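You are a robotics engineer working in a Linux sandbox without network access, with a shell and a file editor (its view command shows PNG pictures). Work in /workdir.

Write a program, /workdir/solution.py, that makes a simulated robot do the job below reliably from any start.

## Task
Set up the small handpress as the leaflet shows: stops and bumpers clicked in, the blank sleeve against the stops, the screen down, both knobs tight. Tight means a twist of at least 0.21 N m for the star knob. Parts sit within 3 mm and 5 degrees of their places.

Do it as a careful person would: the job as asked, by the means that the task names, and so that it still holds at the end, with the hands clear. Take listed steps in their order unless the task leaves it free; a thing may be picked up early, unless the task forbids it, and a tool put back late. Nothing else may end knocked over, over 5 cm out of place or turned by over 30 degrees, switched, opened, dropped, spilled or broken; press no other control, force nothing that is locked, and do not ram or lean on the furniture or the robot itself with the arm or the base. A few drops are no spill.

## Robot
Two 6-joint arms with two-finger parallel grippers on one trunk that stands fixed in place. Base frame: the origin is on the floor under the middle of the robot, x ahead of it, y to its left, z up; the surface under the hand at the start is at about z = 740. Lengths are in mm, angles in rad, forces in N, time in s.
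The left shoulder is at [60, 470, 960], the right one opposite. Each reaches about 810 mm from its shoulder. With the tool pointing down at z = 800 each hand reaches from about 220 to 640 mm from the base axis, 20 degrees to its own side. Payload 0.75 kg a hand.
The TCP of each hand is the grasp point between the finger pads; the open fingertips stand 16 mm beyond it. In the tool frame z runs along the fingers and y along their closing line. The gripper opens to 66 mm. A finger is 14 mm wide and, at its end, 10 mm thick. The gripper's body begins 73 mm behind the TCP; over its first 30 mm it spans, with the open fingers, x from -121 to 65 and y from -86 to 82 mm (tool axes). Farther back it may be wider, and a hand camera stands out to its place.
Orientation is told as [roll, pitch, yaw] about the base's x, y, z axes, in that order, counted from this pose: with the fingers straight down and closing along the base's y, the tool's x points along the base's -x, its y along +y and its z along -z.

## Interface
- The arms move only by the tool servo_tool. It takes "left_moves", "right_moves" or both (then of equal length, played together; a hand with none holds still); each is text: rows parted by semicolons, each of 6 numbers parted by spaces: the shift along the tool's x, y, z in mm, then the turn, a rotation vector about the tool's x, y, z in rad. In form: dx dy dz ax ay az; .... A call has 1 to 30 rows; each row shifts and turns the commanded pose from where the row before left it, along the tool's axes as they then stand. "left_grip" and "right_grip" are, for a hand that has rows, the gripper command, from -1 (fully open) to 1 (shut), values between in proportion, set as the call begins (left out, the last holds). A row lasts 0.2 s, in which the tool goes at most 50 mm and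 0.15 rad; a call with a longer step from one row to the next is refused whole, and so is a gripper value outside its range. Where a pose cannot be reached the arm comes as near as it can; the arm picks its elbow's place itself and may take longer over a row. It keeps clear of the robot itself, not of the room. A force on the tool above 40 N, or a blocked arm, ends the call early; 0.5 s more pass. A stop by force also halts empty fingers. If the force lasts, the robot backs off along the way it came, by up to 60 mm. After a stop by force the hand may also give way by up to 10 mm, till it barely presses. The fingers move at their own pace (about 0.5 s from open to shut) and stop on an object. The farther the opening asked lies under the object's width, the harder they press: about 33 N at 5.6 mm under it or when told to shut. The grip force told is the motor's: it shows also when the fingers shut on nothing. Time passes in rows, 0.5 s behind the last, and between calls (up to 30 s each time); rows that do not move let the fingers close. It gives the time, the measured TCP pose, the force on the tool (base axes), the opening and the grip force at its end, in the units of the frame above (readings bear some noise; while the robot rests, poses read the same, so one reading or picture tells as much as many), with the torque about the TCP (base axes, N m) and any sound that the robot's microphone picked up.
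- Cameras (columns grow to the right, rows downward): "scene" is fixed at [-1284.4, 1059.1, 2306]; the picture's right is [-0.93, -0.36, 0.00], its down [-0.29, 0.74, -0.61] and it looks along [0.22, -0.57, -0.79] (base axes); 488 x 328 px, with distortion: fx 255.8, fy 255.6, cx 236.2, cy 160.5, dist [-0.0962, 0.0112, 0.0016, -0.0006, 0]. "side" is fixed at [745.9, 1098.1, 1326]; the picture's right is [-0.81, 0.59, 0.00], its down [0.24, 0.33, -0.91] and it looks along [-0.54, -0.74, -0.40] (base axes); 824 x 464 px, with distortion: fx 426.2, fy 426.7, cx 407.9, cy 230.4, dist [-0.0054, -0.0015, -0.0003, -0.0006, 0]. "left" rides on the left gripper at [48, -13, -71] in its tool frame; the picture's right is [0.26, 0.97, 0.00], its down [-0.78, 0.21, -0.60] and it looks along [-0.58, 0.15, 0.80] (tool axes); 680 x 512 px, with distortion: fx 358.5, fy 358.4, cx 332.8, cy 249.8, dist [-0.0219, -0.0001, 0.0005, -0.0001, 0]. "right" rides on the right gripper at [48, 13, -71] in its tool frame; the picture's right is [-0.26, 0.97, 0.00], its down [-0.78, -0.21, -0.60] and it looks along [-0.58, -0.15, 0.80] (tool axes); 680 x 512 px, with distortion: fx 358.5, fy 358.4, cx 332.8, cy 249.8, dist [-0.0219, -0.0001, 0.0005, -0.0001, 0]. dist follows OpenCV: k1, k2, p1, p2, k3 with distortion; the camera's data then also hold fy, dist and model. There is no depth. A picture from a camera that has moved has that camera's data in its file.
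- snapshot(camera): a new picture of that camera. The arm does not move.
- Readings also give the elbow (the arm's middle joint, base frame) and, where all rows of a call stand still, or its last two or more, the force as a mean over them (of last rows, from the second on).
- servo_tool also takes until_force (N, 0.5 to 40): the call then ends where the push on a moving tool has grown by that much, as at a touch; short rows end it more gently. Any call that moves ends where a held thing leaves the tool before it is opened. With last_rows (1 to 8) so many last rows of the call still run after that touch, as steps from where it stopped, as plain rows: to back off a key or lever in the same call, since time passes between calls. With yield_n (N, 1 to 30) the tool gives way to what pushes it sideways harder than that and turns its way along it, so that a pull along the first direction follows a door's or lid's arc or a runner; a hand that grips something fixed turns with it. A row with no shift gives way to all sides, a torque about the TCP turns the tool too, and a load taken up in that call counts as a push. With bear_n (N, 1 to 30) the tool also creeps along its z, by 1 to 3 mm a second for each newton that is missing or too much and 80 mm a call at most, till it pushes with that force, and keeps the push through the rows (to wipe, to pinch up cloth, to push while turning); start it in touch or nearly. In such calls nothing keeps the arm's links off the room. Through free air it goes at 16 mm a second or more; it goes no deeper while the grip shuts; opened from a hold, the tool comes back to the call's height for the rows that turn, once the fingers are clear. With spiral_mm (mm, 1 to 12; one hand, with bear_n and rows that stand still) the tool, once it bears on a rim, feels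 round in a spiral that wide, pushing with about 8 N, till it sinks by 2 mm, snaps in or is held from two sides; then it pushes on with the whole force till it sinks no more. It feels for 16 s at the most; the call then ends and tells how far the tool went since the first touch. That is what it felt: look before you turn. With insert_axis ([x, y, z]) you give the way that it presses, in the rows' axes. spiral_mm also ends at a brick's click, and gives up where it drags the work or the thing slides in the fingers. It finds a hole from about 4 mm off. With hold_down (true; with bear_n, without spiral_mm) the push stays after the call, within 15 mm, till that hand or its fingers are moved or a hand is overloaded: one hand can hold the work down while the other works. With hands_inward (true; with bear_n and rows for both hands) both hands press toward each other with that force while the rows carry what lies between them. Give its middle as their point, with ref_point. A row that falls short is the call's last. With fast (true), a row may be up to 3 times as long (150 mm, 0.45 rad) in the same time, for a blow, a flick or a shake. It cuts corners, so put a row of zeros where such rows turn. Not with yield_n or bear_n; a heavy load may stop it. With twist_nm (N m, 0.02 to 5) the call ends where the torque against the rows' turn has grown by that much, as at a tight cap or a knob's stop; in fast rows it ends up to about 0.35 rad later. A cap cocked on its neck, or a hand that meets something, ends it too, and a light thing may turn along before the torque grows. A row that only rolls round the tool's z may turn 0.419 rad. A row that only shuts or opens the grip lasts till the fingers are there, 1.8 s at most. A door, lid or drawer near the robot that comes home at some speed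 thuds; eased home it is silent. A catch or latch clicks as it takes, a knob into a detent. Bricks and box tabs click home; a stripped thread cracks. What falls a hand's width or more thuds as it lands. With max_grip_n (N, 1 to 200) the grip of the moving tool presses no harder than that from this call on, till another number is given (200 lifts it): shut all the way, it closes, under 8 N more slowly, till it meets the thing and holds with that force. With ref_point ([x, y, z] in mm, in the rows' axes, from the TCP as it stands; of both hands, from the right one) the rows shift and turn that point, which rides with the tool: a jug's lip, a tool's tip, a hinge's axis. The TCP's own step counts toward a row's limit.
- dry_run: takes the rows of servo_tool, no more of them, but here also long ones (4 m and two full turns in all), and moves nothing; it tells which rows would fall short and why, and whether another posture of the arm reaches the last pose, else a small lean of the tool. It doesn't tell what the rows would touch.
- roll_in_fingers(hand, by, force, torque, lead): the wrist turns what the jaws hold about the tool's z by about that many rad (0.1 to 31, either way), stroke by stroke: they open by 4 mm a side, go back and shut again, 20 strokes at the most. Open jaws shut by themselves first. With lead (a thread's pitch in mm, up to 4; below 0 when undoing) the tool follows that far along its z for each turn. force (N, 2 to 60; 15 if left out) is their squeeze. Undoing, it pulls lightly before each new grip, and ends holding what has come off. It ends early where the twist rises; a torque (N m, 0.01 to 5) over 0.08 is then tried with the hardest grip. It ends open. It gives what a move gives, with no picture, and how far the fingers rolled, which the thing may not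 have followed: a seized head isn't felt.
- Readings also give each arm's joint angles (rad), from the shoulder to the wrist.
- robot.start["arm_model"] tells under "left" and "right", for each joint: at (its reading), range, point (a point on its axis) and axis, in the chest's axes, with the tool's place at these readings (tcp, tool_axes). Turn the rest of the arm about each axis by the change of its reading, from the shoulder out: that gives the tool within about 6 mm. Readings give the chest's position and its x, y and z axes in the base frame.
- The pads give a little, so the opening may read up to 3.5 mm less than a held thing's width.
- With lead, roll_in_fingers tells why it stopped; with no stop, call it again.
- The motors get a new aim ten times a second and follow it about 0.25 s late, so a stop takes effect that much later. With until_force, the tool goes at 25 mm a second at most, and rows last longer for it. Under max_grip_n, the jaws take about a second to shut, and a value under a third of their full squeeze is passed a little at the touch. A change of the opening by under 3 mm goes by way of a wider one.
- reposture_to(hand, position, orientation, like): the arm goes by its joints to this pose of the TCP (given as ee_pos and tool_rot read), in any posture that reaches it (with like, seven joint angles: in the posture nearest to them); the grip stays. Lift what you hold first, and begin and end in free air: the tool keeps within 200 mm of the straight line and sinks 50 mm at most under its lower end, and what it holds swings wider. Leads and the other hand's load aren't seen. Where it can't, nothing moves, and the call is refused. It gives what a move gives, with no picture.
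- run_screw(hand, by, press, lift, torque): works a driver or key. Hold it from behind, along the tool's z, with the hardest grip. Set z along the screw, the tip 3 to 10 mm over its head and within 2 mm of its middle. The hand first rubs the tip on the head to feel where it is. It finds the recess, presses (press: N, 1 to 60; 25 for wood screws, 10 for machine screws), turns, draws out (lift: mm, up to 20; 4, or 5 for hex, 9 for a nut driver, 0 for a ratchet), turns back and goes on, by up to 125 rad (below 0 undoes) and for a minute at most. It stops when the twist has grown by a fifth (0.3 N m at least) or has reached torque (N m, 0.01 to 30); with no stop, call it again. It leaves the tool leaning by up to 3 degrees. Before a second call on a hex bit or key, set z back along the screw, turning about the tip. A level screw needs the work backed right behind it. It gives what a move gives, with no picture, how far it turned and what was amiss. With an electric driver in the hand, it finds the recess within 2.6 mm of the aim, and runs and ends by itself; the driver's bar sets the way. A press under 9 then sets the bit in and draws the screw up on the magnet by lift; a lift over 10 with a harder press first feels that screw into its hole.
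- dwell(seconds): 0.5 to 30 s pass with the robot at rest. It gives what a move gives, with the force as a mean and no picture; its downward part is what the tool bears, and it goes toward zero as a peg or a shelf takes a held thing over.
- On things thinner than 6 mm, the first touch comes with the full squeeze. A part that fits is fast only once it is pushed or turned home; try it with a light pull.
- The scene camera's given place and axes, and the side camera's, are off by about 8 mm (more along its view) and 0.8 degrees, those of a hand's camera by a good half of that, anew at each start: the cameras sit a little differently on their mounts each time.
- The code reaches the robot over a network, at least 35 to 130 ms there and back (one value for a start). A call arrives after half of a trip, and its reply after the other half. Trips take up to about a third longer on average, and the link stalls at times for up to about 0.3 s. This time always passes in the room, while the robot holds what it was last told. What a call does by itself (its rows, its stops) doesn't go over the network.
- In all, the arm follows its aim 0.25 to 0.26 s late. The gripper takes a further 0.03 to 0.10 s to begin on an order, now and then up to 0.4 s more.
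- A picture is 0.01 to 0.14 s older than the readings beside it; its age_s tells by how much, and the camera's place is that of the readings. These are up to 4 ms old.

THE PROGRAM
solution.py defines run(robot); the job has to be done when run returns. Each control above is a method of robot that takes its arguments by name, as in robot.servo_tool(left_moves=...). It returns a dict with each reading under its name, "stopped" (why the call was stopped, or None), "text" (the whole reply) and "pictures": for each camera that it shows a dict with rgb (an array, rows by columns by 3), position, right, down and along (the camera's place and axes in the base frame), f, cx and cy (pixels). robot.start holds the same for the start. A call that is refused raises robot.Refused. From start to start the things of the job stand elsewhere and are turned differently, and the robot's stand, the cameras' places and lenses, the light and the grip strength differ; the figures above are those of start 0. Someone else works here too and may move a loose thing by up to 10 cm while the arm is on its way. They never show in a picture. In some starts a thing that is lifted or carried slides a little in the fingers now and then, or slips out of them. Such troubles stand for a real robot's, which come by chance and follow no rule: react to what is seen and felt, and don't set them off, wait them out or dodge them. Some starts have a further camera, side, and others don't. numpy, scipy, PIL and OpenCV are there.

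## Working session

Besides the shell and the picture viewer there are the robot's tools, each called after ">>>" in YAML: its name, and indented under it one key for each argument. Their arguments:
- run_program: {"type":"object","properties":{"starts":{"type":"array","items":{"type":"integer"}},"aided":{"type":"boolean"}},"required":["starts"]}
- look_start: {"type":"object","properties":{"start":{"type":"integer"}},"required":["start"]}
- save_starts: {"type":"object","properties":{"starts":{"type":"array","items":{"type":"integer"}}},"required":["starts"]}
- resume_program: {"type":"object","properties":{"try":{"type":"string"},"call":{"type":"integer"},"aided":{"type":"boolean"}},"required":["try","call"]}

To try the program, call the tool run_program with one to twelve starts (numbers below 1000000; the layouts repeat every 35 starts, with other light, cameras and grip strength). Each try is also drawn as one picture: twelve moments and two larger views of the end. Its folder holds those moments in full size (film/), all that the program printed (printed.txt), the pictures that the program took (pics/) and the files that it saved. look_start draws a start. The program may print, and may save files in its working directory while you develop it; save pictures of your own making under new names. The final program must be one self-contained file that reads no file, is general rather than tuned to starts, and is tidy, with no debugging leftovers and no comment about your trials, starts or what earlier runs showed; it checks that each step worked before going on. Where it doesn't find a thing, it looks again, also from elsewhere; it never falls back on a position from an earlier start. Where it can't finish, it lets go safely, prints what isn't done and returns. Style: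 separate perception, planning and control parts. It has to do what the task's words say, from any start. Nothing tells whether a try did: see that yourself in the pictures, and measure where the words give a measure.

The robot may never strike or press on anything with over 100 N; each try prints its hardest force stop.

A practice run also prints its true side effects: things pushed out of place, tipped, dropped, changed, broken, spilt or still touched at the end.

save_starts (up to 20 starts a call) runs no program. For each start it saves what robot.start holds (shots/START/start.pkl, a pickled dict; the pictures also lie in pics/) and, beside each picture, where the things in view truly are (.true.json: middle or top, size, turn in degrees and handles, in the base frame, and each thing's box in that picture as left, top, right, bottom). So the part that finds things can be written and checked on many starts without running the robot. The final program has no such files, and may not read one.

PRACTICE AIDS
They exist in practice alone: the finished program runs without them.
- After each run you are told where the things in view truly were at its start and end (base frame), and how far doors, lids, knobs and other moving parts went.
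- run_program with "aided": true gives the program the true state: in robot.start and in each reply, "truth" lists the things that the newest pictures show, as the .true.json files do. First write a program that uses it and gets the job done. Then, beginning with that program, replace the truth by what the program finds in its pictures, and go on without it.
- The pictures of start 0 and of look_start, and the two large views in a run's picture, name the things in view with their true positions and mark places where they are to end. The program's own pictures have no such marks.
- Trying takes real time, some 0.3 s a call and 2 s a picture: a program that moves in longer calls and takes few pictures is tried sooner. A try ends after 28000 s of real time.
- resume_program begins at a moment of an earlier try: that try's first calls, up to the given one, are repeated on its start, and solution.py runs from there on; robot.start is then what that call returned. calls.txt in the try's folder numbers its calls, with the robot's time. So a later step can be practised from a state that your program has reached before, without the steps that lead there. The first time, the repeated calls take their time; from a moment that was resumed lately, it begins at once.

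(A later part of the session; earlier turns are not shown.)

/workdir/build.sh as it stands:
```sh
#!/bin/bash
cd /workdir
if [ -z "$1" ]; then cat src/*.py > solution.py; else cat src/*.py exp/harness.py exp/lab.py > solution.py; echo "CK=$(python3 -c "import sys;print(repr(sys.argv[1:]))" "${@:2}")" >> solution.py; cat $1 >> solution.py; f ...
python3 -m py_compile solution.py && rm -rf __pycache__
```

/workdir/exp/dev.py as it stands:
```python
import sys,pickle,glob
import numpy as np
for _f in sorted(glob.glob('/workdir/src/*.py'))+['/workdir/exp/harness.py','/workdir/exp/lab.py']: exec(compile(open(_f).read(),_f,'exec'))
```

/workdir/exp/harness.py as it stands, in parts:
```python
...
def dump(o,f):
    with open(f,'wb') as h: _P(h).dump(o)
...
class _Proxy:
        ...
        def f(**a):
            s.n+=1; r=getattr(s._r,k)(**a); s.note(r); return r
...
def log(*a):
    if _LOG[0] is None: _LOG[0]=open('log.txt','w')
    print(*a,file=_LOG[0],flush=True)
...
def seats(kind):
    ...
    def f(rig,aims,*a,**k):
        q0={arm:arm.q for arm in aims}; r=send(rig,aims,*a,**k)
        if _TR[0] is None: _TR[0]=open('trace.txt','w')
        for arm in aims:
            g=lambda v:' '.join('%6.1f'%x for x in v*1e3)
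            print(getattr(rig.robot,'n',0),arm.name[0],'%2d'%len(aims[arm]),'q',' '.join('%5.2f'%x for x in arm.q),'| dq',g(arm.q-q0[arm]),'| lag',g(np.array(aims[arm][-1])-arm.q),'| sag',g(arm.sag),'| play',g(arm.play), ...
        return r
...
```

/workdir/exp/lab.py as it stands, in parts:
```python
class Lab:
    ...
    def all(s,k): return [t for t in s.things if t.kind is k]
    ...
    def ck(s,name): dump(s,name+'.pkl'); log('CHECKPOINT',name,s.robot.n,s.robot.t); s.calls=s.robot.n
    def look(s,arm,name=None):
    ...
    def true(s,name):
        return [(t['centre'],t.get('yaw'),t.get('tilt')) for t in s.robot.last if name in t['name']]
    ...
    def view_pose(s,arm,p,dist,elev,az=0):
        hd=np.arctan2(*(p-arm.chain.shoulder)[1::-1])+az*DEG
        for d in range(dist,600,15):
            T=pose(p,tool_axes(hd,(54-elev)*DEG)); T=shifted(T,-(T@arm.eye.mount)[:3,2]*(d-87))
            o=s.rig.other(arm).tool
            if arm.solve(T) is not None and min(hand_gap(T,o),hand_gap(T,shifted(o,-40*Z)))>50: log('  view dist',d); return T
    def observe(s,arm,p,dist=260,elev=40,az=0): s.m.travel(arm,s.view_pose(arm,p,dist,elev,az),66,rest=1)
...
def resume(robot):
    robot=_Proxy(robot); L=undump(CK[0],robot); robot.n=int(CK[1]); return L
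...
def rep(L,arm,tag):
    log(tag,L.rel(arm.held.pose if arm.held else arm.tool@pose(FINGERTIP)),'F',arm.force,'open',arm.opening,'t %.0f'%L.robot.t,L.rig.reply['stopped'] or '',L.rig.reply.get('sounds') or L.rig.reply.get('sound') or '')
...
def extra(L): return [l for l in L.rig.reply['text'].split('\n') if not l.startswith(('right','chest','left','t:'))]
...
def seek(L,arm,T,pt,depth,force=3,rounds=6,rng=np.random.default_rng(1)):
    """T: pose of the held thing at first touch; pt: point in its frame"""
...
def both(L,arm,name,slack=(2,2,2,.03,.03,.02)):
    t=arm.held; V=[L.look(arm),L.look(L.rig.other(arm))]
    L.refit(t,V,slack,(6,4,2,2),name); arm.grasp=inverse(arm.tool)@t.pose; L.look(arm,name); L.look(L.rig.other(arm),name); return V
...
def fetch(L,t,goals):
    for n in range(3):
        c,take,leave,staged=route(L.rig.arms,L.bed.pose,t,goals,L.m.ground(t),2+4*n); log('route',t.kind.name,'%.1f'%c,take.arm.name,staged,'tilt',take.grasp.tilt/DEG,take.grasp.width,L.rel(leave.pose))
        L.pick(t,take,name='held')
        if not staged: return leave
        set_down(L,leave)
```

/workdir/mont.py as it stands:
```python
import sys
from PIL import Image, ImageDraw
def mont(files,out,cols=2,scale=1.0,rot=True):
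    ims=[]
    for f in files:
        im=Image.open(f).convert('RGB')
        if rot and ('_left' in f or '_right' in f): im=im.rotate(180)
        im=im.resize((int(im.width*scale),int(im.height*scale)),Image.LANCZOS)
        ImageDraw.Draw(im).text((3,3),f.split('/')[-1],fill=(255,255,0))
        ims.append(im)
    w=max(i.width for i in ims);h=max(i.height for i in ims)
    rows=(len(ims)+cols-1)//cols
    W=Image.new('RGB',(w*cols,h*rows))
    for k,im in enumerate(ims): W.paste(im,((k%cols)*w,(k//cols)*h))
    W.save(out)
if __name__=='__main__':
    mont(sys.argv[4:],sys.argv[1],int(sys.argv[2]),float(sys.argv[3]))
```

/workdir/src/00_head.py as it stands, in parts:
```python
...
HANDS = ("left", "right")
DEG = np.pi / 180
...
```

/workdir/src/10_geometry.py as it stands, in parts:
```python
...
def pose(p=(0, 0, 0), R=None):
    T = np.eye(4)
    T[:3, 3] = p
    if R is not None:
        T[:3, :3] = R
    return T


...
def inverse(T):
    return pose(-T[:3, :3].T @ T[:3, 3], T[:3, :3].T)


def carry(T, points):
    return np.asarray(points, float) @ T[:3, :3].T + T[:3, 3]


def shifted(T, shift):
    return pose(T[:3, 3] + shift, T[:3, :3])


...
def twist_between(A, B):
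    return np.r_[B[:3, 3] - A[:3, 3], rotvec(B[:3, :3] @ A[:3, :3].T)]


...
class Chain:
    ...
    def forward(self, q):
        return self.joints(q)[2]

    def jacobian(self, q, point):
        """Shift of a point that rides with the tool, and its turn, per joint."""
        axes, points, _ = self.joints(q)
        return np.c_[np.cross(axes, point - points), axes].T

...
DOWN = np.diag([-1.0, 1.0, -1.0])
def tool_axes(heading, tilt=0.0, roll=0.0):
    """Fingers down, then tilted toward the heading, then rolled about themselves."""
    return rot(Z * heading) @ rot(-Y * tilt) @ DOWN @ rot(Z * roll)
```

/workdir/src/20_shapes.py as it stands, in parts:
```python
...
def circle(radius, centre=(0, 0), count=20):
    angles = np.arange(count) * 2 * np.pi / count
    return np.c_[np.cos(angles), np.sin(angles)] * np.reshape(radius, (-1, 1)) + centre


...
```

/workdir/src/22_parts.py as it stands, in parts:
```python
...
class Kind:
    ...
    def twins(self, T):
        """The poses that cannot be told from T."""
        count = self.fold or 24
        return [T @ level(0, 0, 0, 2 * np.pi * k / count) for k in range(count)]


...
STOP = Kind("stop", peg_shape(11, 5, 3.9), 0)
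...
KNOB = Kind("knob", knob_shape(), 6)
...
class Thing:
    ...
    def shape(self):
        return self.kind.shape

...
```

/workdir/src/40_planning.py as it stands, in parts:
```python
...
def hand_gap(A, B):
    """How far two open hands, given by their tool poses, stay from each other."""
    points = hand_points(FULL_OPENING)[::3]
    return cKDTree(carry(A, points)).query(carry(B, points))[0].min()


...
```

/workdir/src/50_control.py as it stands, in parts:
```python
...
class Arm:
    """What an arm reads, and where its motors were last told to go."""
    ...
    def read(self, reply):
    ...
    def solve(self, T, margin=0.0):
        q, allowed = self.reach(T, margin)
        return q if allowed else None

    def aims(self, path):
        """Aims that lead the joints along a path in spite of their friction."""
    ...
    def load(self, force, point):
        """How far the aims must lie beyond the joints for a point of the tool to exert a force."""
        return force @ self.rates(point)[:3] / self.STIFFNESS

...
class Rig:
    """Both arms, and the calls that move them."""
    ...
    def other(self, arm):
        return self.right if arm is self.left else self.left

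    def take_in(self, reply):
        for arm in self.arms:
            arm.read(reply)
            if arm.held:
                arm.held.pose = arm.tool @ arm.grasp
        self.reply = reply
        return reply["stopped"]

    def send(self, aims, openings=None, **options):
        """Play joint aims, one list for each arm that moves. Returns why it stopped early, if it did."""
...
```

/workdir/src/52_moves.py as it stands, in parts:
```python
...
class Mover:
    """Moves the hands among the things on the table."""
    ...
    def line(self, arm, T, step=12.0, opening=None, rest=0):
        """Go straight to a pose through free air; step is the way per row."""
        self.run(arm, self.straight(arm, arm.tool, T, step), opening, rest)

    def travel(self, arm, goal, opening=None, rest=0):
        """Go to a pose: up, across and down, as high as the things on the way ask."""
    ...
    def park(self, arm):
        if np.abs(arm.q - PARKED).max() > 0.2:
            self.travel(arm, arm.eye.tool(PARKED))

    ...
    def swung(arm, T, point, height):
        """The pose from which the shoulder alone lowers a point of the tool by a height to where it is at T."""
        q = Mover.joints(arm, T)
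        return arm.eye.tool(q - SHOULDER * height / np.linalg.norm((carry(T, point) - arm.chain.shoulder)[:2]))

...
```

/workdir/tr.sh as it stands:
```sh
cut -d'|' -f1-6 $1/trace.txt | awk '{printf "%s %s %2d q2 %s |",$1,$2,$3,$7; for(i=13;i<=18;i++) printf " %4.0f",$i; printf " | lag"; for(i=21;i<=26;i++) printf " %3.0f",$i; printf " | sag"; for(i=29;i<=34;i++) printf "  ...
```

View /workdir/v/m.png

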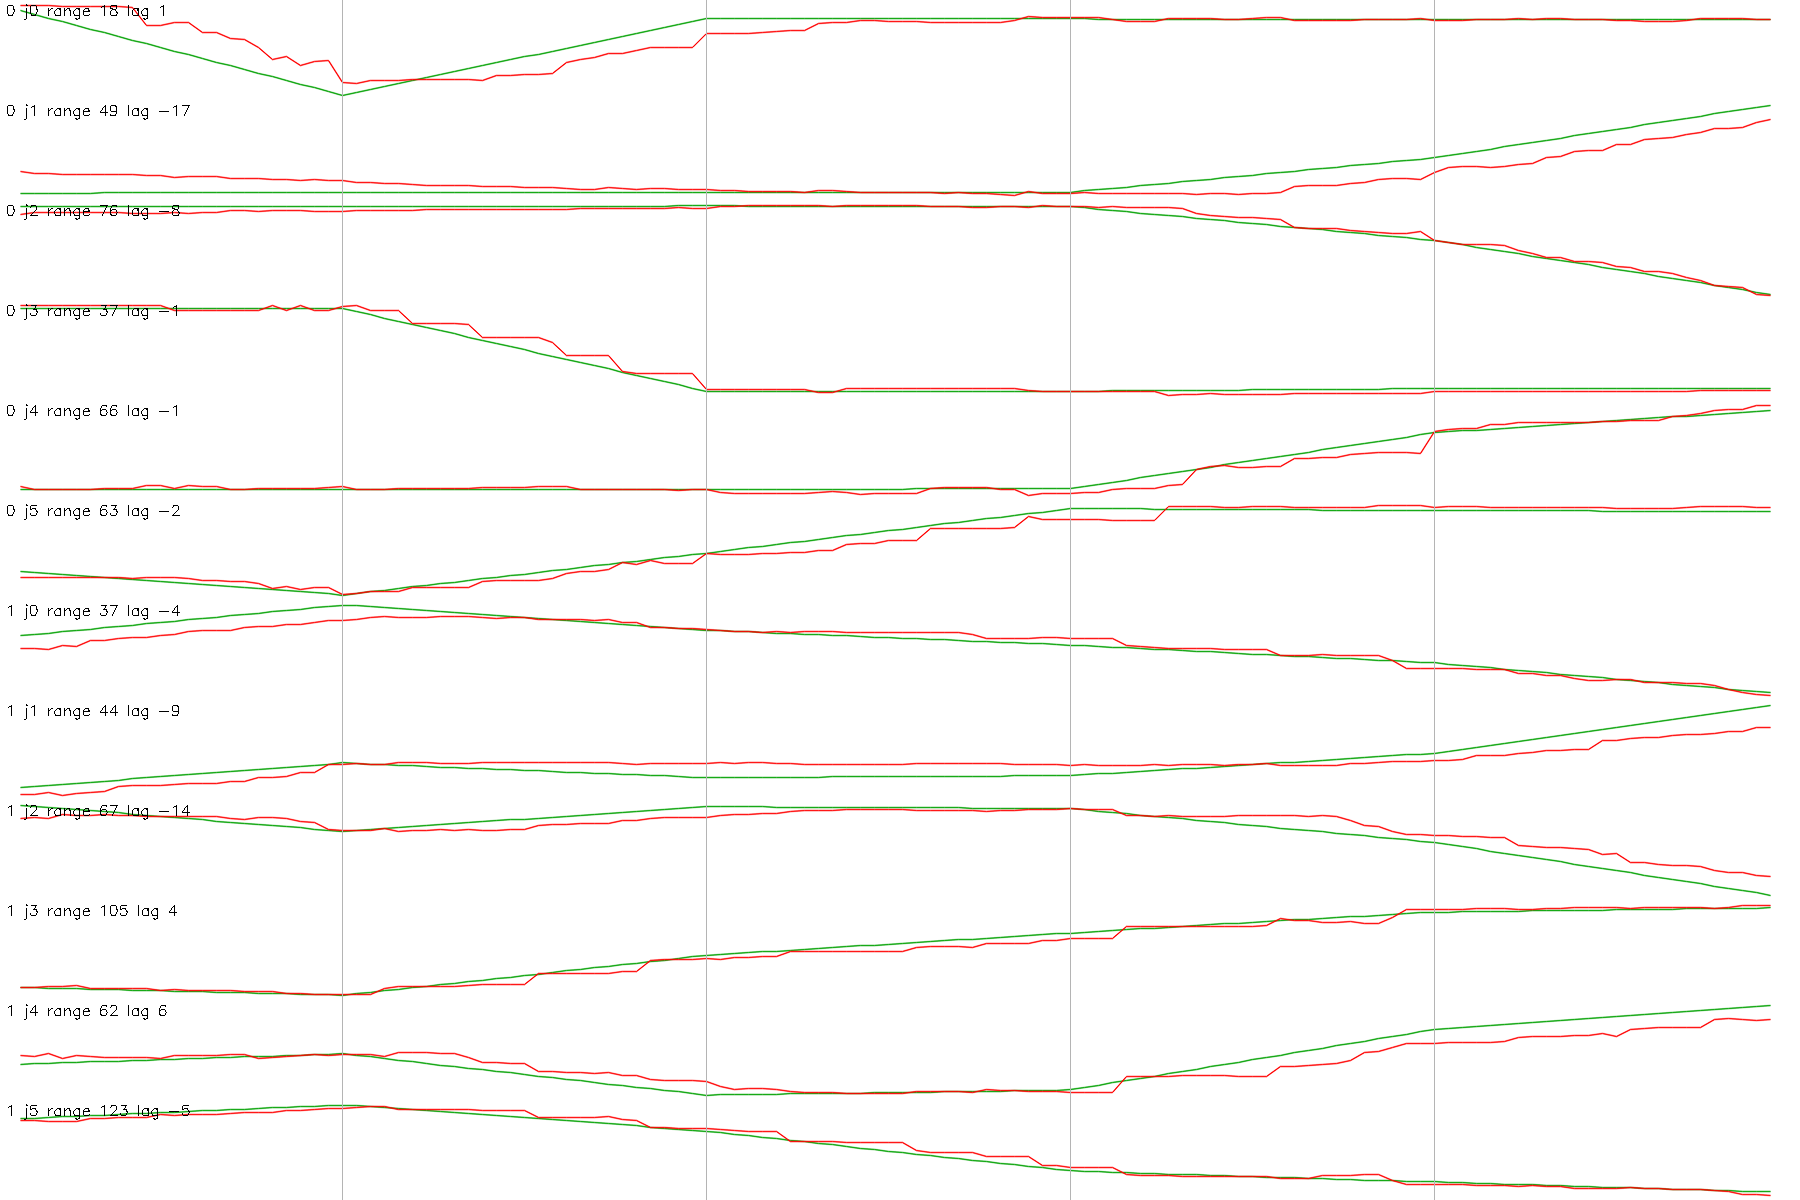

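```bash
cd /workdir; cat > exp/t14.py <<'E'
def run(robot):
    robot=_Proxy(robot); rig=Rig(robot); D=[]; rng=np.random.default_rng(0)
    T0={rig.left:pose([400,200,880],tool_axes(-.6,10*DEG,-.3)),rig.right:pose([570,-60,880],tool_axes(.7,28*DEG,.5))}; Q={}
    for arm,T in T0.items():
        q=Q[arm]=arm.chain.solve(T); rig.take_in(robot.reposture_to(hand=arm.name,position=T[:3,3].tolist(),orientation=Rotation.from_matrix(T[:3,:3]@DOWN).as_euler('xyz').tolist(),like=np.insert(q,2,0).tolist())); arm.aim=q
    e=np.eye(6)[1]
    for mode in range(4):
        for i in range(30):
            d=rng.uniform(-1,1,6)*[.012,.04,.03,.02,.02,.02]; q0=[a.q for a in rig.arms]; aims={}
            for a in rig.arms:
                g=Q[a]+d; s=np.sign(g[1]-a.q[1]+.01)
                aims[a]=[[g],[g-s*e*.006,g],[g-s*e*.012,g-s*e*.006,g],[g-s*e*.008,g-s*e*.008,g]][mode]
            rig.send(aims); D.append((mode,[(a.aim.copy(),a.q.copy(),b) for a,b in zip(rig.arms,q0)]))
    pickle.dump(D,open('D.pkl','wb'))
E
./build.sh exp/t14.py
```

```text
(no output)
```

>>> run_program:
  starts: [1]
  aided: true

```text
start 1: the program ran to its end; ended at 129 s after 122 calls; force stops 0; side effects: none; picture: runs/028_start1/film.png
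truly, at the start (base frame, mm): press bed middle [472.0, -50.0, 761.0], turned -90.0 degrees; glass platen middle [461.0, 158.0, 762.0], turned -94.0 degrees; blank sleeve middle [475.0, -467.0, 759.0], turned -1.0 degrees; sleeve screen middle [468.0, 363.0, 768.0], turned 86.0 degrees; clamp jaw middle [540.0, -375.0, 752.0], turned 178.0 degrees; clamp jaw middle [506.0, -544.0, 744.0], turned -5.0 degrees; small squeegee middle [601.0, -357.0, 787.0], turned -91.0 degrees; register stop middle [360.0, -308.0, 754.0], turned -96.0 degrees; register stop middle [437.0, -306.0, 754.0], turned -152.0 degrees; register stop middle [412.0, -207.0, 746.0], turned 36.0 degrees; screen bumper middle [497.0, -265.0, 761.0], turned -91.0 degrees; screen bumper middle [520.0, -224.0, 747.0], turned 47.0 degrees; star knob middle [415.0, -339.0, 759.0], turned 147.0 degrees; star knob middle [391.0, -392.0, 759.0], turned -91.0 degrees; screen board middle [467.0, 255.0, 749.0], turned -94.0 degrees; screen hinge middle [614.0, -25.0, 775.0], turned to -0.0 degrees (shut 0.0, open 65.0)
truly, at the end (base frame, mm): press bed middle [472.0, -50.0, 761.0], turned -90.0 degrees; glass platen middle [461.0, 158.0, 762.0], turned -94.0 degrees; blank sleeve middle [475.0, -467.0, 759.0], turned -1.0 degrees; sleeve screen middle [468.0, 363.0, 768.0], turned 86.0 degrees; clamp jaw middle [540.0, -375.0, 752.0], turned 178.0 degrees; clamp jaw middle [506.0, -544.0, 744.0], turned -5.0 degrees; small squeegee middle [601.0, -357.0, 787.0], turned -91.0 degrees; screen bumper middle [497.0, -265.0, 761.0], turned -91.0 degrees; screen bumper middle [520.0, -224.0, 747.0], turned 47.0 degrees; star knob middle [415.0, -339.0, 759.0], turned 147.0 degrees; star knob middle [391.0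, -392.0, 759.0], turned -91.0 degrees; screen hinge middle [614.0, -25.0, 775.0], turned to -0.0 degrees (shut 0.0, open 65.0); screen board middle [467.0, 255.0, 749.0], turned -94.0 degrees; leaflet middle [797.0, -33.0, 873.0], turned -87.0 degrees; fittings board middle [476.0, -370.0, 754.0], turned -91.0 degrees; green t-shirt middle [498.0, 587.0, 766.0]
truly, parts that move: screen hinge turns from 0 (shut) to 65 (open) degrees: -0 at the start, -0 to -0 on the way, -0 at the end
```

```bash
cd /workdir; cat > exp/tq.py <<'E'
exec(open('/workdir/exp/dev.py').read())
D=pickle.load(open(sys.argv[1]+'/D.pkl','rb'))
im=np.full((4*280,1800,3),255,np.uint8)
for a in (0,1):
  print(D[0][1][a][1])
  for m in range(4):
    aim,q,q0=np.array([d[1][a] for d in D if d[0]==m]).transpose(1,0,2)*1e3; s='%d mode %d'%(a,m)
    for j in range(6):
        mv=np.abs(q-q0)[:,j]>2; A=np.c_[np.ones(len(q)),np.sign(q-q0)[:,j]][mv]; x=np.linalg.lstsq(A,(aim-q)[mv,j],rcond=None)[0]; s+=' | %5.1f %4.1f s%.1f'%(*x,np.std(A@x-(aim-q)[mv,j]))
        if a==1 or 1:
          for dq,l in zip((q-q0)[:,j],(aim-q)[:,j]): cv2.circle(im,(int(j*300+150+dq*3.5),int(m*280+140-l*4)),3,((255,0,0),(0,0,255))[a],-1)
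        cv2.line(im,(j*300+10,m*280+140),(j*300+290,m*280+140),(0,0,0)); cv2.line(im,(j*300+150,m*280+10),(j*300+150,m*280+270),(0,0,0))
    print(s)
cv2.imwrite('/workdir/v/m.png',im)
E
python3 exp/tq.py runs/028_start1
```

```text
[ 0.68  0.3   1.81 -0.04  0.87  0.41]
0 mode 0 |  -1.2  2.1 s2.4 | -18.3 10.8 s5.5 |  -5.0  5.5 s5.6 |   0.7  1.7 s3.0 |  -2.1  3.7 s3.1 |  -1.1  0.7 s3.8
0 mode 1 |   0.8  2.1 s2.2 | -18.6 13.1 s3.3 |  -4.4  6.7 s4.1 |   0.7  1.6 s2.6 |  -2.9  2.2 s4.4 |   0.2  1.6 s3.6
0 mode 2 |   0.1  2.4 s2.2 | -20.9 10.9 s3.6 |  -0.5  4.2 s3.7 |   1.4  1.3 s2.8 |  -5.2 -0.5 s3.1 |  -2.7 -0.3 s3.3
0 mode 3 |   0.6  1.5 s2.7 | -20.2 12.0 s4.7 |  -1.0  3.9 s4.0 |   1.1  1.2 s2.8 |  -5.4  0.3 s3.5 |  -1.5  0.1 s3.4
[0.67 0.87 0.9  0.01 0.9  0.47]
1 mode 0 |   0.2  1.3 s2.0 | -19.5 15.1 s12.3 | -13.9  4.5 s11.5 |  -0.5  2.3 s4.0 |   0.7  1.6 s8.2 |  -0.4  2.0 s4.4
1 mode 1 |   0.7  2.1 s1.6 | -22.1 16.8 s3.1 | -13.3  3.4 s5.8 |   0.1  0.7 s2.7 |   1.2 -0.1 s5.3 |   0.9  1.3 s2.4
1 mode 2 |   0.1  1.6 s1.7 | -24.9 14.3 s7.4 |  -9.5  1.5 s7.2 |   0.4  1.0 s3.1 |  -2.2 -0.6 s5.7 |   0.2  0.6 s3.7
1 mode 3 |   1.0  1.3 s1.7 | -25.8 14.8 s5.4 |  -6.3  1.4 s8.0 |   0.4  1.4 s2.6 |  -3.4 -3.1 s4.2 |  -0.3 -0.2 s2.2
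```

```bash
cd /workdir; cat > exp/tq2.py <<'E'
exec(open('/workdir/exp/dev.py').read())
st=pickle.load(open('/workdir/shots/1/start.pkl','rb')); A=[Arm(h,st) for h in HANDS]
D=pickle.load(open('/workdir/runs/028_start1/D.pkl','rb'))
for a in (0,1):
    ch=A[a].chain; aim,q,q0=np.array([d[1][a] for d in D]).transpose(1,0,2); Ta=np.array([ch.forward(x) for x in aim]); Tq=np.array([ch.forward(x) for x in q])
    lag=(aim-q)*1e3; S=np.sign(q-q0)
    res=np.array([lag[:,j]-np.c_[np.ones(len(q)),S[:,j]]@np.linalg.lstsq(np.c_[np.ones(len(q)),S[:,j]],lag[:,j],rcond=None)[0] for j in range(6)]).T
    print(np.corrcoef(res.T))
    R=Ta[:,:3,:3]; feats={'pos':Ta[:,:3,3]/1000,'wrist':(Ta[:,:3,3]-200*R[:,:,2])/1000,'joint':aim,'euler':Rotation.from_matrix(R@DOWN).as_euler('xyz'),'eulerabs':np.unwrap(Rotation.from_matrix(R).as_euler('xyz'),axis=0),'rv':Rotation.from_matrix(R).as_rotvec(),'rvrel':Rotation.from_matrix(R@DOWN).as_rotvec(),'quat':Rotation.from_matrix(R).as_quat(),'mat':R.reshape(-1,9)}
    for n,F in feats.items():
        best=[]
        for k in range(F.shape[1]):
            per=1/np.linspace(40,1200 if n in('pos','wrist') else 400,1500); E=np.exp(2j*np.pi*F[:,k][None]/per[:,None]); c=np.abs(E@(res/res.std(0)))/len(q); i,j=np.unravel_index(c.argmax(),c.shape); best.append('%.2f(j%d %.4f)'%(c[i,j],j,per[i]))
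        print(n,' '.join(best))
    # Cartesian residual
    J=ch.jacobian(aim.mean(0),Ta[:,:3,3].mean(0)); C=res@J.T*[1e-3,1e-3,1e-3,1,1,1]; print('cart',C.std(0)); 
    print('autocorr',[np.corrcoef(res[1:,j],res[:-1,j])[0,1].round(2) for j in range(6)],'with step',[np.corrcoef(res[:,j],(q-q0)[:,j])[0,1].round(2) for j in range(6)])
E
python3 exp/tq2.py
```

```text
[[ 1.   -0.12  0.21 -0.52 -0.12  0.65]
 [-0.12  1.   -0.36  0.01  0.31  0.07]
 [ 0.21 -0.36  1.    0.07 -0.55 -0.06]
 [-0.52  0.01  0.07  1.   -0.07 -0.61]
 [-0.12  0.31 -0.55 -0.07  1.   -0.01]
 [ 0.65  0.07 -0.06 -0.61 -0.01  1.  ]]
pos 0.20(j5 0.0013) 0.20(j1 0.0056) 0.24(j4 0.0023)
wrist 0.23(j2 0.0024) 0.21(j5 0.0013) 0.21(j2 0.0132)
joint 0.25(j3 0.0191) 0.21(j0 0.0038) 0.23(j5 0.0079) 0.20(j0 0.0028) 0.22(j4 0.0043) 0.20(j4 0.0190)
euler 0.25(j2 0.0103) 0.26(j0 0.0029) 0.20(j0 0.0210)
eulerabs 0.25(j2 0.0103) 0.26(j0 0.0029) 0.20(j0 0.0210)
rv 0.22(j4 0.0043) 0.25(j3 0.0028) 0.20(j3 0.0026)
rvrel 0.20(j2 0.0246) 0.21(j4 0.0039) 0.23(j1 0.0062)
quat 0.25(j1 0.0030) 0.20(j1 0.0092) 0.20(j2 0.0122) 0.20(j3 0.0066)
mat 0.24(j4 0.0071) 0.24(j0 0.0038) 0.23(j5 0.0056) 0.21(j2 0.0045) 0.18(j3 0.0030) 0.21(j4 0.0109) 0.26(j0 0.0028) 0.25(j2 0.0100) 0.20(j5 0.0032)
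cart [1.47 1.15 3.09 5.47 6.65 2.82]
autocorr [np.float64(0.17), np.float64(-0.0), np.float64(0.35), np.float64(-0.05), np.float64(0.1), np.float64(0.2)] with step [np.float64(-0.01), np.float64(0.31), np.float64(0.18), np.float64(-0.02), np.float64(-0.11), np.float64(0.05)]
[[ 1.   -0.27  0.2  -0.39 -0.2   0.47]
 [-0.27  1.   -0.52  0.12  0.58 -0.08]
 [ 0.2  -0.52  1.    0.01 -0.74 -0.03]
 [-0.39  0.12  0.01  1.   -0.02 -0.61]
 [-0.2   0.58 -0.74 -0.02  1.   -0.04]
 [ 0.47 -0.08 -0.03 -0.61 -0.04  1.  ]]
pos 0.26(j1 0.0028) 0.22(j4 0.0014) 0.22(j1 0.0010)
wrist 0.24(j1 0.0011) 0.21(j1 0.0209) 0.23(j4 0.0028)
joint 0.25(j1 0.0048) 0.27(j1 0.0167) 0.30(j5 0.0031) 0.21(j0 0.0079) 0.21(j3 0.0109) 0.20(j2 0.0073)
euler 0.21(j2 0.0027) 0.24(j2 0.0039) 0.21(j3 0.0025)
eulerabs 0.21(j2 0.0027) 0.24(j2 0.0039) 0.21(j3 0.0025)
rv 0.20(j2 0.0028) 0.25(j0 0.0029) 0.22(j5 0.0042)
rvrel 0.25(j0 0.0227) 0.26(j4 0.0054) 0.22(j1 0.0025)
quat 0.18(j5 0.0038) 0.26(j1 0.0223) 0.25(j0 0.0111) 0.28(j4 0.0026)
mat 0.23(j4 0.0057) 0.17(j1 0.0030) 0.22(j2 0.0057) 0.23(j4 0.0089) 0.17(j1 0.0250) 0.23(j2 0.0038) 0.23(j2 0.0061) 0.26(j0 0.0086) 0.19(j4 0.0041)
cart [ 1.44  1.39  7.32  8.26 10.42  2.73]
autocorr [np.float64(0.25), np.float64(-0.02), np.float64(0.48), np.float64(-0.01), np.float64(0.28), np.float64(0.09)] with step [np.float64(-0.13), np.float64(0.34), np.float64(0.0), np.float64(-0.02), np.float64(-0.02), np.float64(0.04)]
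```

```bash
cd /workdir; cat > exp/tq3.py <<'E'
exec(open('/workdir/exp/dev.py').read())
st=pickle.load(open('/workdir/shots/1/start.pkl','rb')); A=[Arm(h,st) for h in HANDS]
D=pickle.load(open('/workdir/runs/028_start1/D.pkl','rb'))
for a in (0,1):
    ch=A[a].chain; aim,q,q0=np.array([d[1][a] for d in D]).transpose(1,0,2); Ta=np.array([ch.forward(x) for x in aim])
    lag=(aim-q)*1e3; S=np.sign(q-q0)
    res=np.array([lag[:,j]-np.c_[np.ones(len(q)),S[:,j]]@np.linalg.lstsq(np.c_[np.ones(len(q)),S[:,j]],lag[:,j],rcond=None)[0] for j in range(6)]).T
    T0=ch.forward(aim.mean(0)); F=np.array([twist_between(T0,T)[3:] for T in Ta]); print(F.std(0), T0[:3,:3])
    g=np.arange(-240,241,6.); K=np.stack(np.meshgrid(g,g,g[40:],indexing='ij'),-1).reshape(-1,3).astype(np.float32); r=(res/res.std(0))[:,[3,5,4]]
    c=np.concatenate([np.abs(np.exp(2j*np.pi*(k@F.T.astype(np.float32)))@r)/len(q) for k in np.array_split(K,30)])
    for j in range(3):
        for i in np.argsort(-c[:,j])[:3]: print(a,j,K[i],'%.2f'%c[i,j],'period %.4f'%(1/np.linalg.norm(K[i])))
D=pickle.load(open('/workdir/runs/027_start1/D.pkl','rb'))
np.set_printoptions(precision=1)
for d in D[22:110]:
    T=A[0].chain.forward(d[2][0][1]); print(d[0],d[1][3:]*1e3,Rotation.from_matrix(T[:3,:3]@DOWN).as_euler('xyz')*1e3,T[:3,3]-[480,477.2,900]) if d is D[0] or D.index(d)%1==0 else 0
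E
sed -i 's/ if d is D\[0\].*$//' exp/tq3.py; python3 exp/tq3.py
```

```text
[0.02 0.02 0.01] [[-0.94  0.3   0.14]
 [ 0.29  0.95 -0.09]
 [-0.16 -0.05 -0.99]]
0 0 [ 90. -90. 222.] 0.34 period 0.0039
0 0 [ 84. -84. 216.] 0.32 period 0.0041
0 0 [ 78. -84. 216.] 0.30 period 0.0041
0 1 [-240.   84.   90.] 0.31 period 0.0037
0 1 [-240.   84.   84.] 0.30 period 0.0037
0 1 [ -30. -204.  192.] 0.29 period 0.0035
0 2 [114. -90.  30.] 0.31 period 0.0067
0 2 [84. 72.  6.] 0.30 period 0.0090
0 2 [-204.  186.  150.] 0.29 period 0.0032
[0.02 0.02 0.01] [[-0.9  -0.24  0.35]
 [-0.14  0.94  0.3 ]
 [-0.41  0.22 -0.89]]
1 0 [186. 168. 180.] 0.32 period 0.0032
1 0 [186. 168. 186.] 0.31 period 0.0032
1 0 [ 60. -42.  30.] 0.31 period 0.0126
1 1 [-132. -240.   84.] 0.33 period 0.0035
1 1 [  84. -216.  132.] 0.32 period 0.0037
1 1 [ 144. -114.  138.] 0.31 period 0.0044
1 2 [-216.   96.  174.] 0.30 period 0.0034
1 2 [-156. -138.  132.] 0.30 period 0.0041
1 2 [-180.   84.  162.] 0.29 period 0.0039
1 [0. 0. 0.] [-0.1 29.9  0.9] [ -3.2  -2.5 -10.9]
1 [0. 0. 0.] [-1.9 29.9  1. ] [ -3.2  -1.  -10.8]
3 [1.2 0.  0. ] [-2.  28.1  1.9] [ -3.2  -1.  -10.7]
3 [2.4 0.  0. ] [-0.2 28.1  1.9] [ -3.2  -0.9 -10.7]
3 [3.6 0.  0. ] [-0.2 28.1  1.9] [ -3.2  -0.9 -10.6]
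3 [4.8 0.  0. ] [-0.2 28.   1.9] [ -3.2  -0.9 -10.5]
3 [6. 0. 0.] [ 4.9 28.   1.9] [ -3.3   0.1 -10.3]
3 [7.2 0.  0. ] [ 4.9 28.   1.9] [ -3.4   0.1 -10.2]
3 [8.4 0.  0. ] [ 4.9 28.   1.9] [ -3.4   0.1 -10.2]
3 [9.6 0.  0. ] [ 4.9 28.   1.9] [ -3.4   0.1 -10.1]
3 [10.8  0.   0. ] [ 5. 28.  2.] [ -3.4   0.1 -10.1]
3 [12.  0.  0.] [10. 28.  4.] [-3.5  1.2 -9.9]
3 [13.2  0.   0. ] [10.1 28.   4. ] [-3.5  0.8 -9.9]
3 [14.4  0.   0. ] [10.1 28.   4. ] [-3.5  0.8 -9.8]
3 [15.6  0.   0. ] [10. 28.  4.] [-3.6  0.7 -9.8]
3 [16.8  0.   0. ] [10.  27.9  4. ] [-3.5  0.7 -9.7]
3 [18.  0.  0.] [12.  27.9  4. ] [-3.5  1.  -9.6]
3 [19.2  0.   0. ] [17. 28.  3.] [-3.6  1.1 -9.5]
3 [20.4  0.   0. ] [17.  26.2  4. ] [-3.5  0.8 -9.5]
3 [21.6  0.   0. ] [17.  26.2  3.9] [-3.5  0.7 -9.5]
3 [22.8  0.   0. ] [17.  26.1  4. ] [-3.3  0.3 -9.8]
3 [24.  0.  0.] [23.  26.2  5.9] [-3.5  1.5 -9.7]
3 [25.2  0.   0. ] [23.9 26.2  4. ] [-3.5  1.5 -9.6]
3 [26.4  0.   0. ] [23.9 26.1  5.9] [-3.4  1.2 -9.6]
3 [27.6  0.   0. ] [24. 26.  4.] [-3.4  1.2 -9.6]
3 [28.8  0.   0. ] [24. 26.  4.] [-3.5  1.2 -9.6]
3 [30.  0.  0.] [24. 26.  4.] [-3.4  1.2 -9.6]
3 [31.2  0.   0. ] [29.9 25.9  5.9] [-3.4  1.3 -9.5]
5 [31.2  0.   1.2] [30.  24.1  4.9] [-3.3  1.3 -9.6]
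5 [31.2  0.   2.4] [30.  24.1  5. ] [-3.4  1.3 -9.7]
5 [31.2  0.   3.6] [30.  24.1  4.9] [-3.5  1.3 -9.7]
5 [31.2  0.   4.8] [29.9 24.1  4.9] [-3.6  1.2 -9.7]
5 [31.2  0.   6. ] [30.  24.1  5. ] [-3.6  1.1 -9.7]
5 [31.2  0.   7.2] [30.  24.1  5. ] [-3.6  1.  -9.7]
5 [31.2  0.   8.4] [30.  24.1  5. ] [-3.6  1.  -9.6]
5 [31.2  0.   9.6] [31. 25.  5.] [-3.6  0.7 -9.7]
5 [31.2  0.  10.8] [31.  24.9  5. ] [-3.5  0.6 -9.6]
5 [31.2  0.  12. ] [29.9 24.   9.9] [-3.5  0.3 -9.5]
5 [31.2  0.  13.2] [29.8 23.1  9.9] [-3.4  0.2 -9.5]
5 [31.2  0.  14.4] [29.8 23.1  9.9] [-3.4  0.2 -9.4]
5 [31.2  0.  15.6] [29.8 23.  11.9] [-3.4  0.2 -9.4]
5 [31.2  0.  16.8] [29.8 23.  11.9] [-3.4  0.2 -9.4]
5 [31.2  0.  18. ] [29.8 23.  11.9] [-3.4  0.2 -9.3]
5 [31.2  0.  19.2] [30. 26. 21.] [-4.   0.3 -9.2]
5 [31.2  0.  20.4] [30. 26. 21.] [-4.   0.3 -9. ]
5 [31.2  0.  21.6] [30. 26. 21.] [-3.9  0.3 -9. ]
5 [31.2  0.  22.8] [30. 26. 21.] [-3.9  0.3 -8.9]
5 [31.2  0.  24. ] [30. 26. 21.] [-3.9  0.3 -8.9]
5 [31.2  0.  25.2] [30.  24.1 21. ] [-3.8  0.3 -8.8]
5 [31.2  0.  26.4] [30.  24.1 21. ] [-3.8  0.1 -8.7]
5 [31.2  0.  27.6] [30.9 20.9 27.9] [-2.8  0.  -9.3]
5 [31.2  0.  28.8] [31.1 22.1 26. ] [-3.3  0.1 -9.2]
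5 [31.2  0.  30. ] [31.1 22.1 26. ] [-3.3  0.1 -9.1]
5 [31.2  0.  31.2] [31.1 22.1 26. ] [-3.3  0.1 -9.1]
4 [31.2  1.2 31.2] [31.1 22.1 26. ] [-3.2  0.1 -9. ]
4 [31.2  2.4 31.2] [31.1 22.1 26. ] [-3.2  0.1 -8.9]
4 [31.2  3.6 31.2] [31.1 24.1 26.1] [-3.7  0.3 -8.9]
4 [31.2  4.8 31.2] [31.1 24.  26.1] [-3.6  0.4 -8.7]
4 [31.2  6.  31.2] [31.1 24.  26.1] [-3.6  0.4 -8.7]
4 [31.2  7.2 31.2] [31.1 24.  26.1] [-3.5  0.4 -8.6]
4 [31.2  8.4 31.2] [32.9 26.  34.9] [-4.   0.5 -8.6]
4 [31.2  9.6 31.2] [32.9 25.9 34.9] [-3.9  0.5 -8.5]
4 [31.2 10.8 31.2] [32.9 33.  34.9] [-4.8  0.4 -7.2]
4 [31.2 12.  31.2] [32.9 33.  34.9] [-4.5  0.4 -6.7]
4 [31.2 13.2 31.2] [33.  32.9 34.9] [-4.3  0.5 -6.6]
4 [31.2 14.4 31.2] [33.  31.1 34.9] [-4.   0.5 -6.3]
4 [31.2 15.6 31.2] [32.9 31.  34.9] [-3.9  0.4 -6.3]
4 [31.2 16.8 31.2] [32.9 31.  34.9] [-3.7  0.4 -6.2]
4 [31.2 18.  31.2] [32.9 31.  34.9] [-3.6  0.4 -6.2]
4 [31.2 19.2 31.2] [33. 33. 35.] [-2.6  0.6 -5.7]
4 [31.2 20.4 31.2] [33. 33. 35.] [-2.5  0.6 -5.7]
4 [31.2 21.6 31.2] [33. 33. 35.] [-2.4  0.6 -5.7]
4 [31.2 22.8 31.2] [33. 33. 35.] [-2.4  0.6 -5.7]
4 [31.2 24.  31.2] [33.  34.8 35. ] [-2.4  0.6 -5.6]
4 [31.2 25.2 31.2] [33.  34.9 35. ] [-2.3  0.5 -5.6]
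4 [31.2 26.4 31.2] [32.9 36.8 36.9] [-2.3  0.5 -6.2]
4 [31.2 27.6 31.2] [32.9 36.8 36.9] [-2.2  0.5 -6.2]
4 [31.2 28.8 31.2] [32.9 36.8 36.9] [-2.2  0.5 -6.2]
4 [31.2 30.  31.2] [32.9 37.  36.9] [-2.5  0.4 -6.4]
4 [31.2 31.2 31.2] [33.  50.2 36. ] [-3.7  0.5 -6. ]
0 [31.2 31.2 31.2] [33.  52.  36.9] [-3.4  0.5 -6.5]
0 [31.2 31.2 31.2] [33.  52.  36.9] [-3.2  0.5 -6.4]
0 [31.2 31.2 31.2] [33.  52.  36.9] [-3.2  0.4 -6.3]
0 [31.2 31.2 31.2] [33.  54.1 36. ] [-3.6  0.4 -6.1]
0 [31.2 31.2 31.2] [33.1 54.1 36. ] [-3.5  0.4 -6.1]
0 [31.2 31.2 31.2] [33. 52. 36.] [-2.3  0.3 -5.5]
0 [31.2 31.2 31.2] [33.  50.1 36. ] [-1.6  0.4 -5. ]
0 [31.2 31.2 31.2] [33.  50.1 36. ] [-0.7  0.3 -5.4]
```

```bash
cd /workdir
sed -i 's/hand_gap(T,shifted(o,-40\*Z)))>50/hand_gap(T,shifted(o,-40*Z)))>25/' exp/lab.py
cat > exp/t15.py <<'E'
def kn(L): return [x for x in L.true('knob') if x[0][2]>790]
def run(robot):
    L=resume(robot); rig=L.rig; m=L.m
    t=L.all(KNOB)[0]; S=seats(KNOB)[1]
    leave=fetch(L,t,STOP.twins(L.bed.pose@S)); arm=L.arm=leave.arm; o=rig.other(arm); L.hold=leave; L.goal=leave.pose
    m.travel(arm,shifted(L.goal,15*Z)@inverse(arm.grasp),rest=1); L.observe(o,carry(L.bed.pose@S,[0,0,5]),200,25); V=both(L,arm,'over',(1.5,1.5,1.5,.04,.04,.02)); m.park(o); L.ck('k')
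    G=lambda z: shifted(L.goal,(z-39)*Z)@inverse(arm.grasp); tip=arm.grasp[:3,3]
    m.line(arm,m.swung(arm,G(40),tip,9)); ok=m.seek(arm,G(40),tip,2.5,4,1.0,8); rep(L,arm,'seek %s'%ok); L.look(arm,'in'); log(kn(L),extra(L)); L.ck('l')
E
./build.sh exp/t15.py /workdir/runs/021_start1/j.pkl 145
```

```text
(no output)
```

>>> resume_program:
  try: "021_start1"
  call: 145
  aided: true

```text
start 1: the program ran to its end; ended at 245 s after 35 calls; force stops 0; side effects: sp knob0 is still touched; picture: runs/029_start1/film.png
truly, at the start (base frame, mm): press bed middle [472.0, -50.0, 761.0], turned -90.0 degrees; glass platen middle [461.0, 158.0, 762.0], turned -94.0 degrees; blank sleeve middle [475.0, -467.0, 759.0], turned -1.0 degrees; sleeve screen middle [468.0, 363.0, 768.0], turned 86.0 degrees; clamp jaw middle [540.0, -375.0, 752.0], turned 178.0 degrees; clamp jaw middle [506.0, -544.0, 744.0], turned -5.0 degrees; small squeegee middle [601.0, -357.0, 787.0], turned -91.0 degrees; register stop middle [360.0, -308.0, 754.0], turned -96.0 degrees; register stop middle [437.0, -306.0, 754.0], turned -152.0 degrees; register stop middle [412.0, -207.0, 746.0], turned 36.0 degrees; screen bumper middle [497.0, -265.0, 761.0], turned -91.0 degrees; screen bumper middle [520.0, -224.0, 747.0], turned 47.0 degrees; star knob middle [415.0, -339.0, 759.0], turned 147.0 degrees; star knob middle [391.0, -392.0, 759.0], turned -91.0 degrees; screen board middle [467.0, 255.0, 749.0], turned -94.0 degrees; screen hinge middle [614.0, -25.0, 775.0], turned to -0.0 degrees (shut 0.0, open 65.0)
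truly, at the end (base frame, mm): press bed middle [418.0, -44.0, 761.0], turned -91.0 degrees; glass platen middle [461.0, 158.0, 762.0], turned -94.0 degrees; blank sleeve middle [477.0, -467.0, 759.0], turned -1.0 degrees; sleeve screen middle [413.0, -19.0, 786.0], turned -92.0 degrees; clamp jaw middle [560.0, -71.0, 796.0], turned -91.0 degrees; small squeegee middle [603.0, -357.0, 787.0], turned -91.0 degrees; register stop middle [363.0, -307.0, 754.0], turned -96.0 degrees; register stop middle [412.0, -207.0, 746.0], turned 36.0 degrees; screen bumper middle [520.0, -224.0, 747.0], turned 47.0 degrees; star knob middle [569.0, -74.0, 818.0], turned 61.0 degrees; screen hinge middle [560.0, -22.0, 775.0], turned to -0.0 degrees (shut 0.0, open 65.0); leaflet middle [797.0, -33.0, 873.0], turned -87.0 degrees; fittings board middle [479.0, -371.0, 754.0], turned -91.0 degrees; green t-shirt middle [498.0, 587.0, 766.0]; screen board middle [467.0, 255.0, 749.0], turned -94.0 degrees
truly, parts that move: screen hinge turns from 0 (shut) to 65 (open) degrees: -0 at the start, -0 to -0 on the way, -0 at the end
```

```bash
cd /workdir; cat runs/029_start1/log.txt | cut -c1-250; grep -o 'heard.*' runs/029_start1/trace.txt; python3 mont.py v/m.png 2 0.7 runs/029_start1/o*.png
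```

```text
route knob 1.0 right False tilt 25.0 29.5 [139. -23.  39.  -0.  -0.  45.]
 fit  knob [ 0.1   0.11  0.3  -0.27 -0.25 -0.18] 0.62 57
picked knob right tilt 25.0 err 18.4 18.6 open 31.2 33.2 [-7.52 -1.56  5.21]
 inhand [ 2.05 -0.09 -1.96  1.72  2.15 -1.55] 0.41 47 open 31.2
  view dist 335
 fit over knob [ 1.16 -0.28 -0.39  0.95 -0.22  0.08] 0.34 107
CHECKPOINT k 169 234.9
  tap 0 7 [0. 0.] [ 8.76 -1.43] [19.63 -4.59 -6.57] [ 0.3 -1.5 14.2]
seek True [158.72 -27.24  33.47   0.76 -13.47  44.68] F [ 0.3 -1.5 14.2] open 30.0 t 245  
[([569.0, -74.0, 818.0], 61.0, 29)] []
CHECKPOINT l 180 244.6
```

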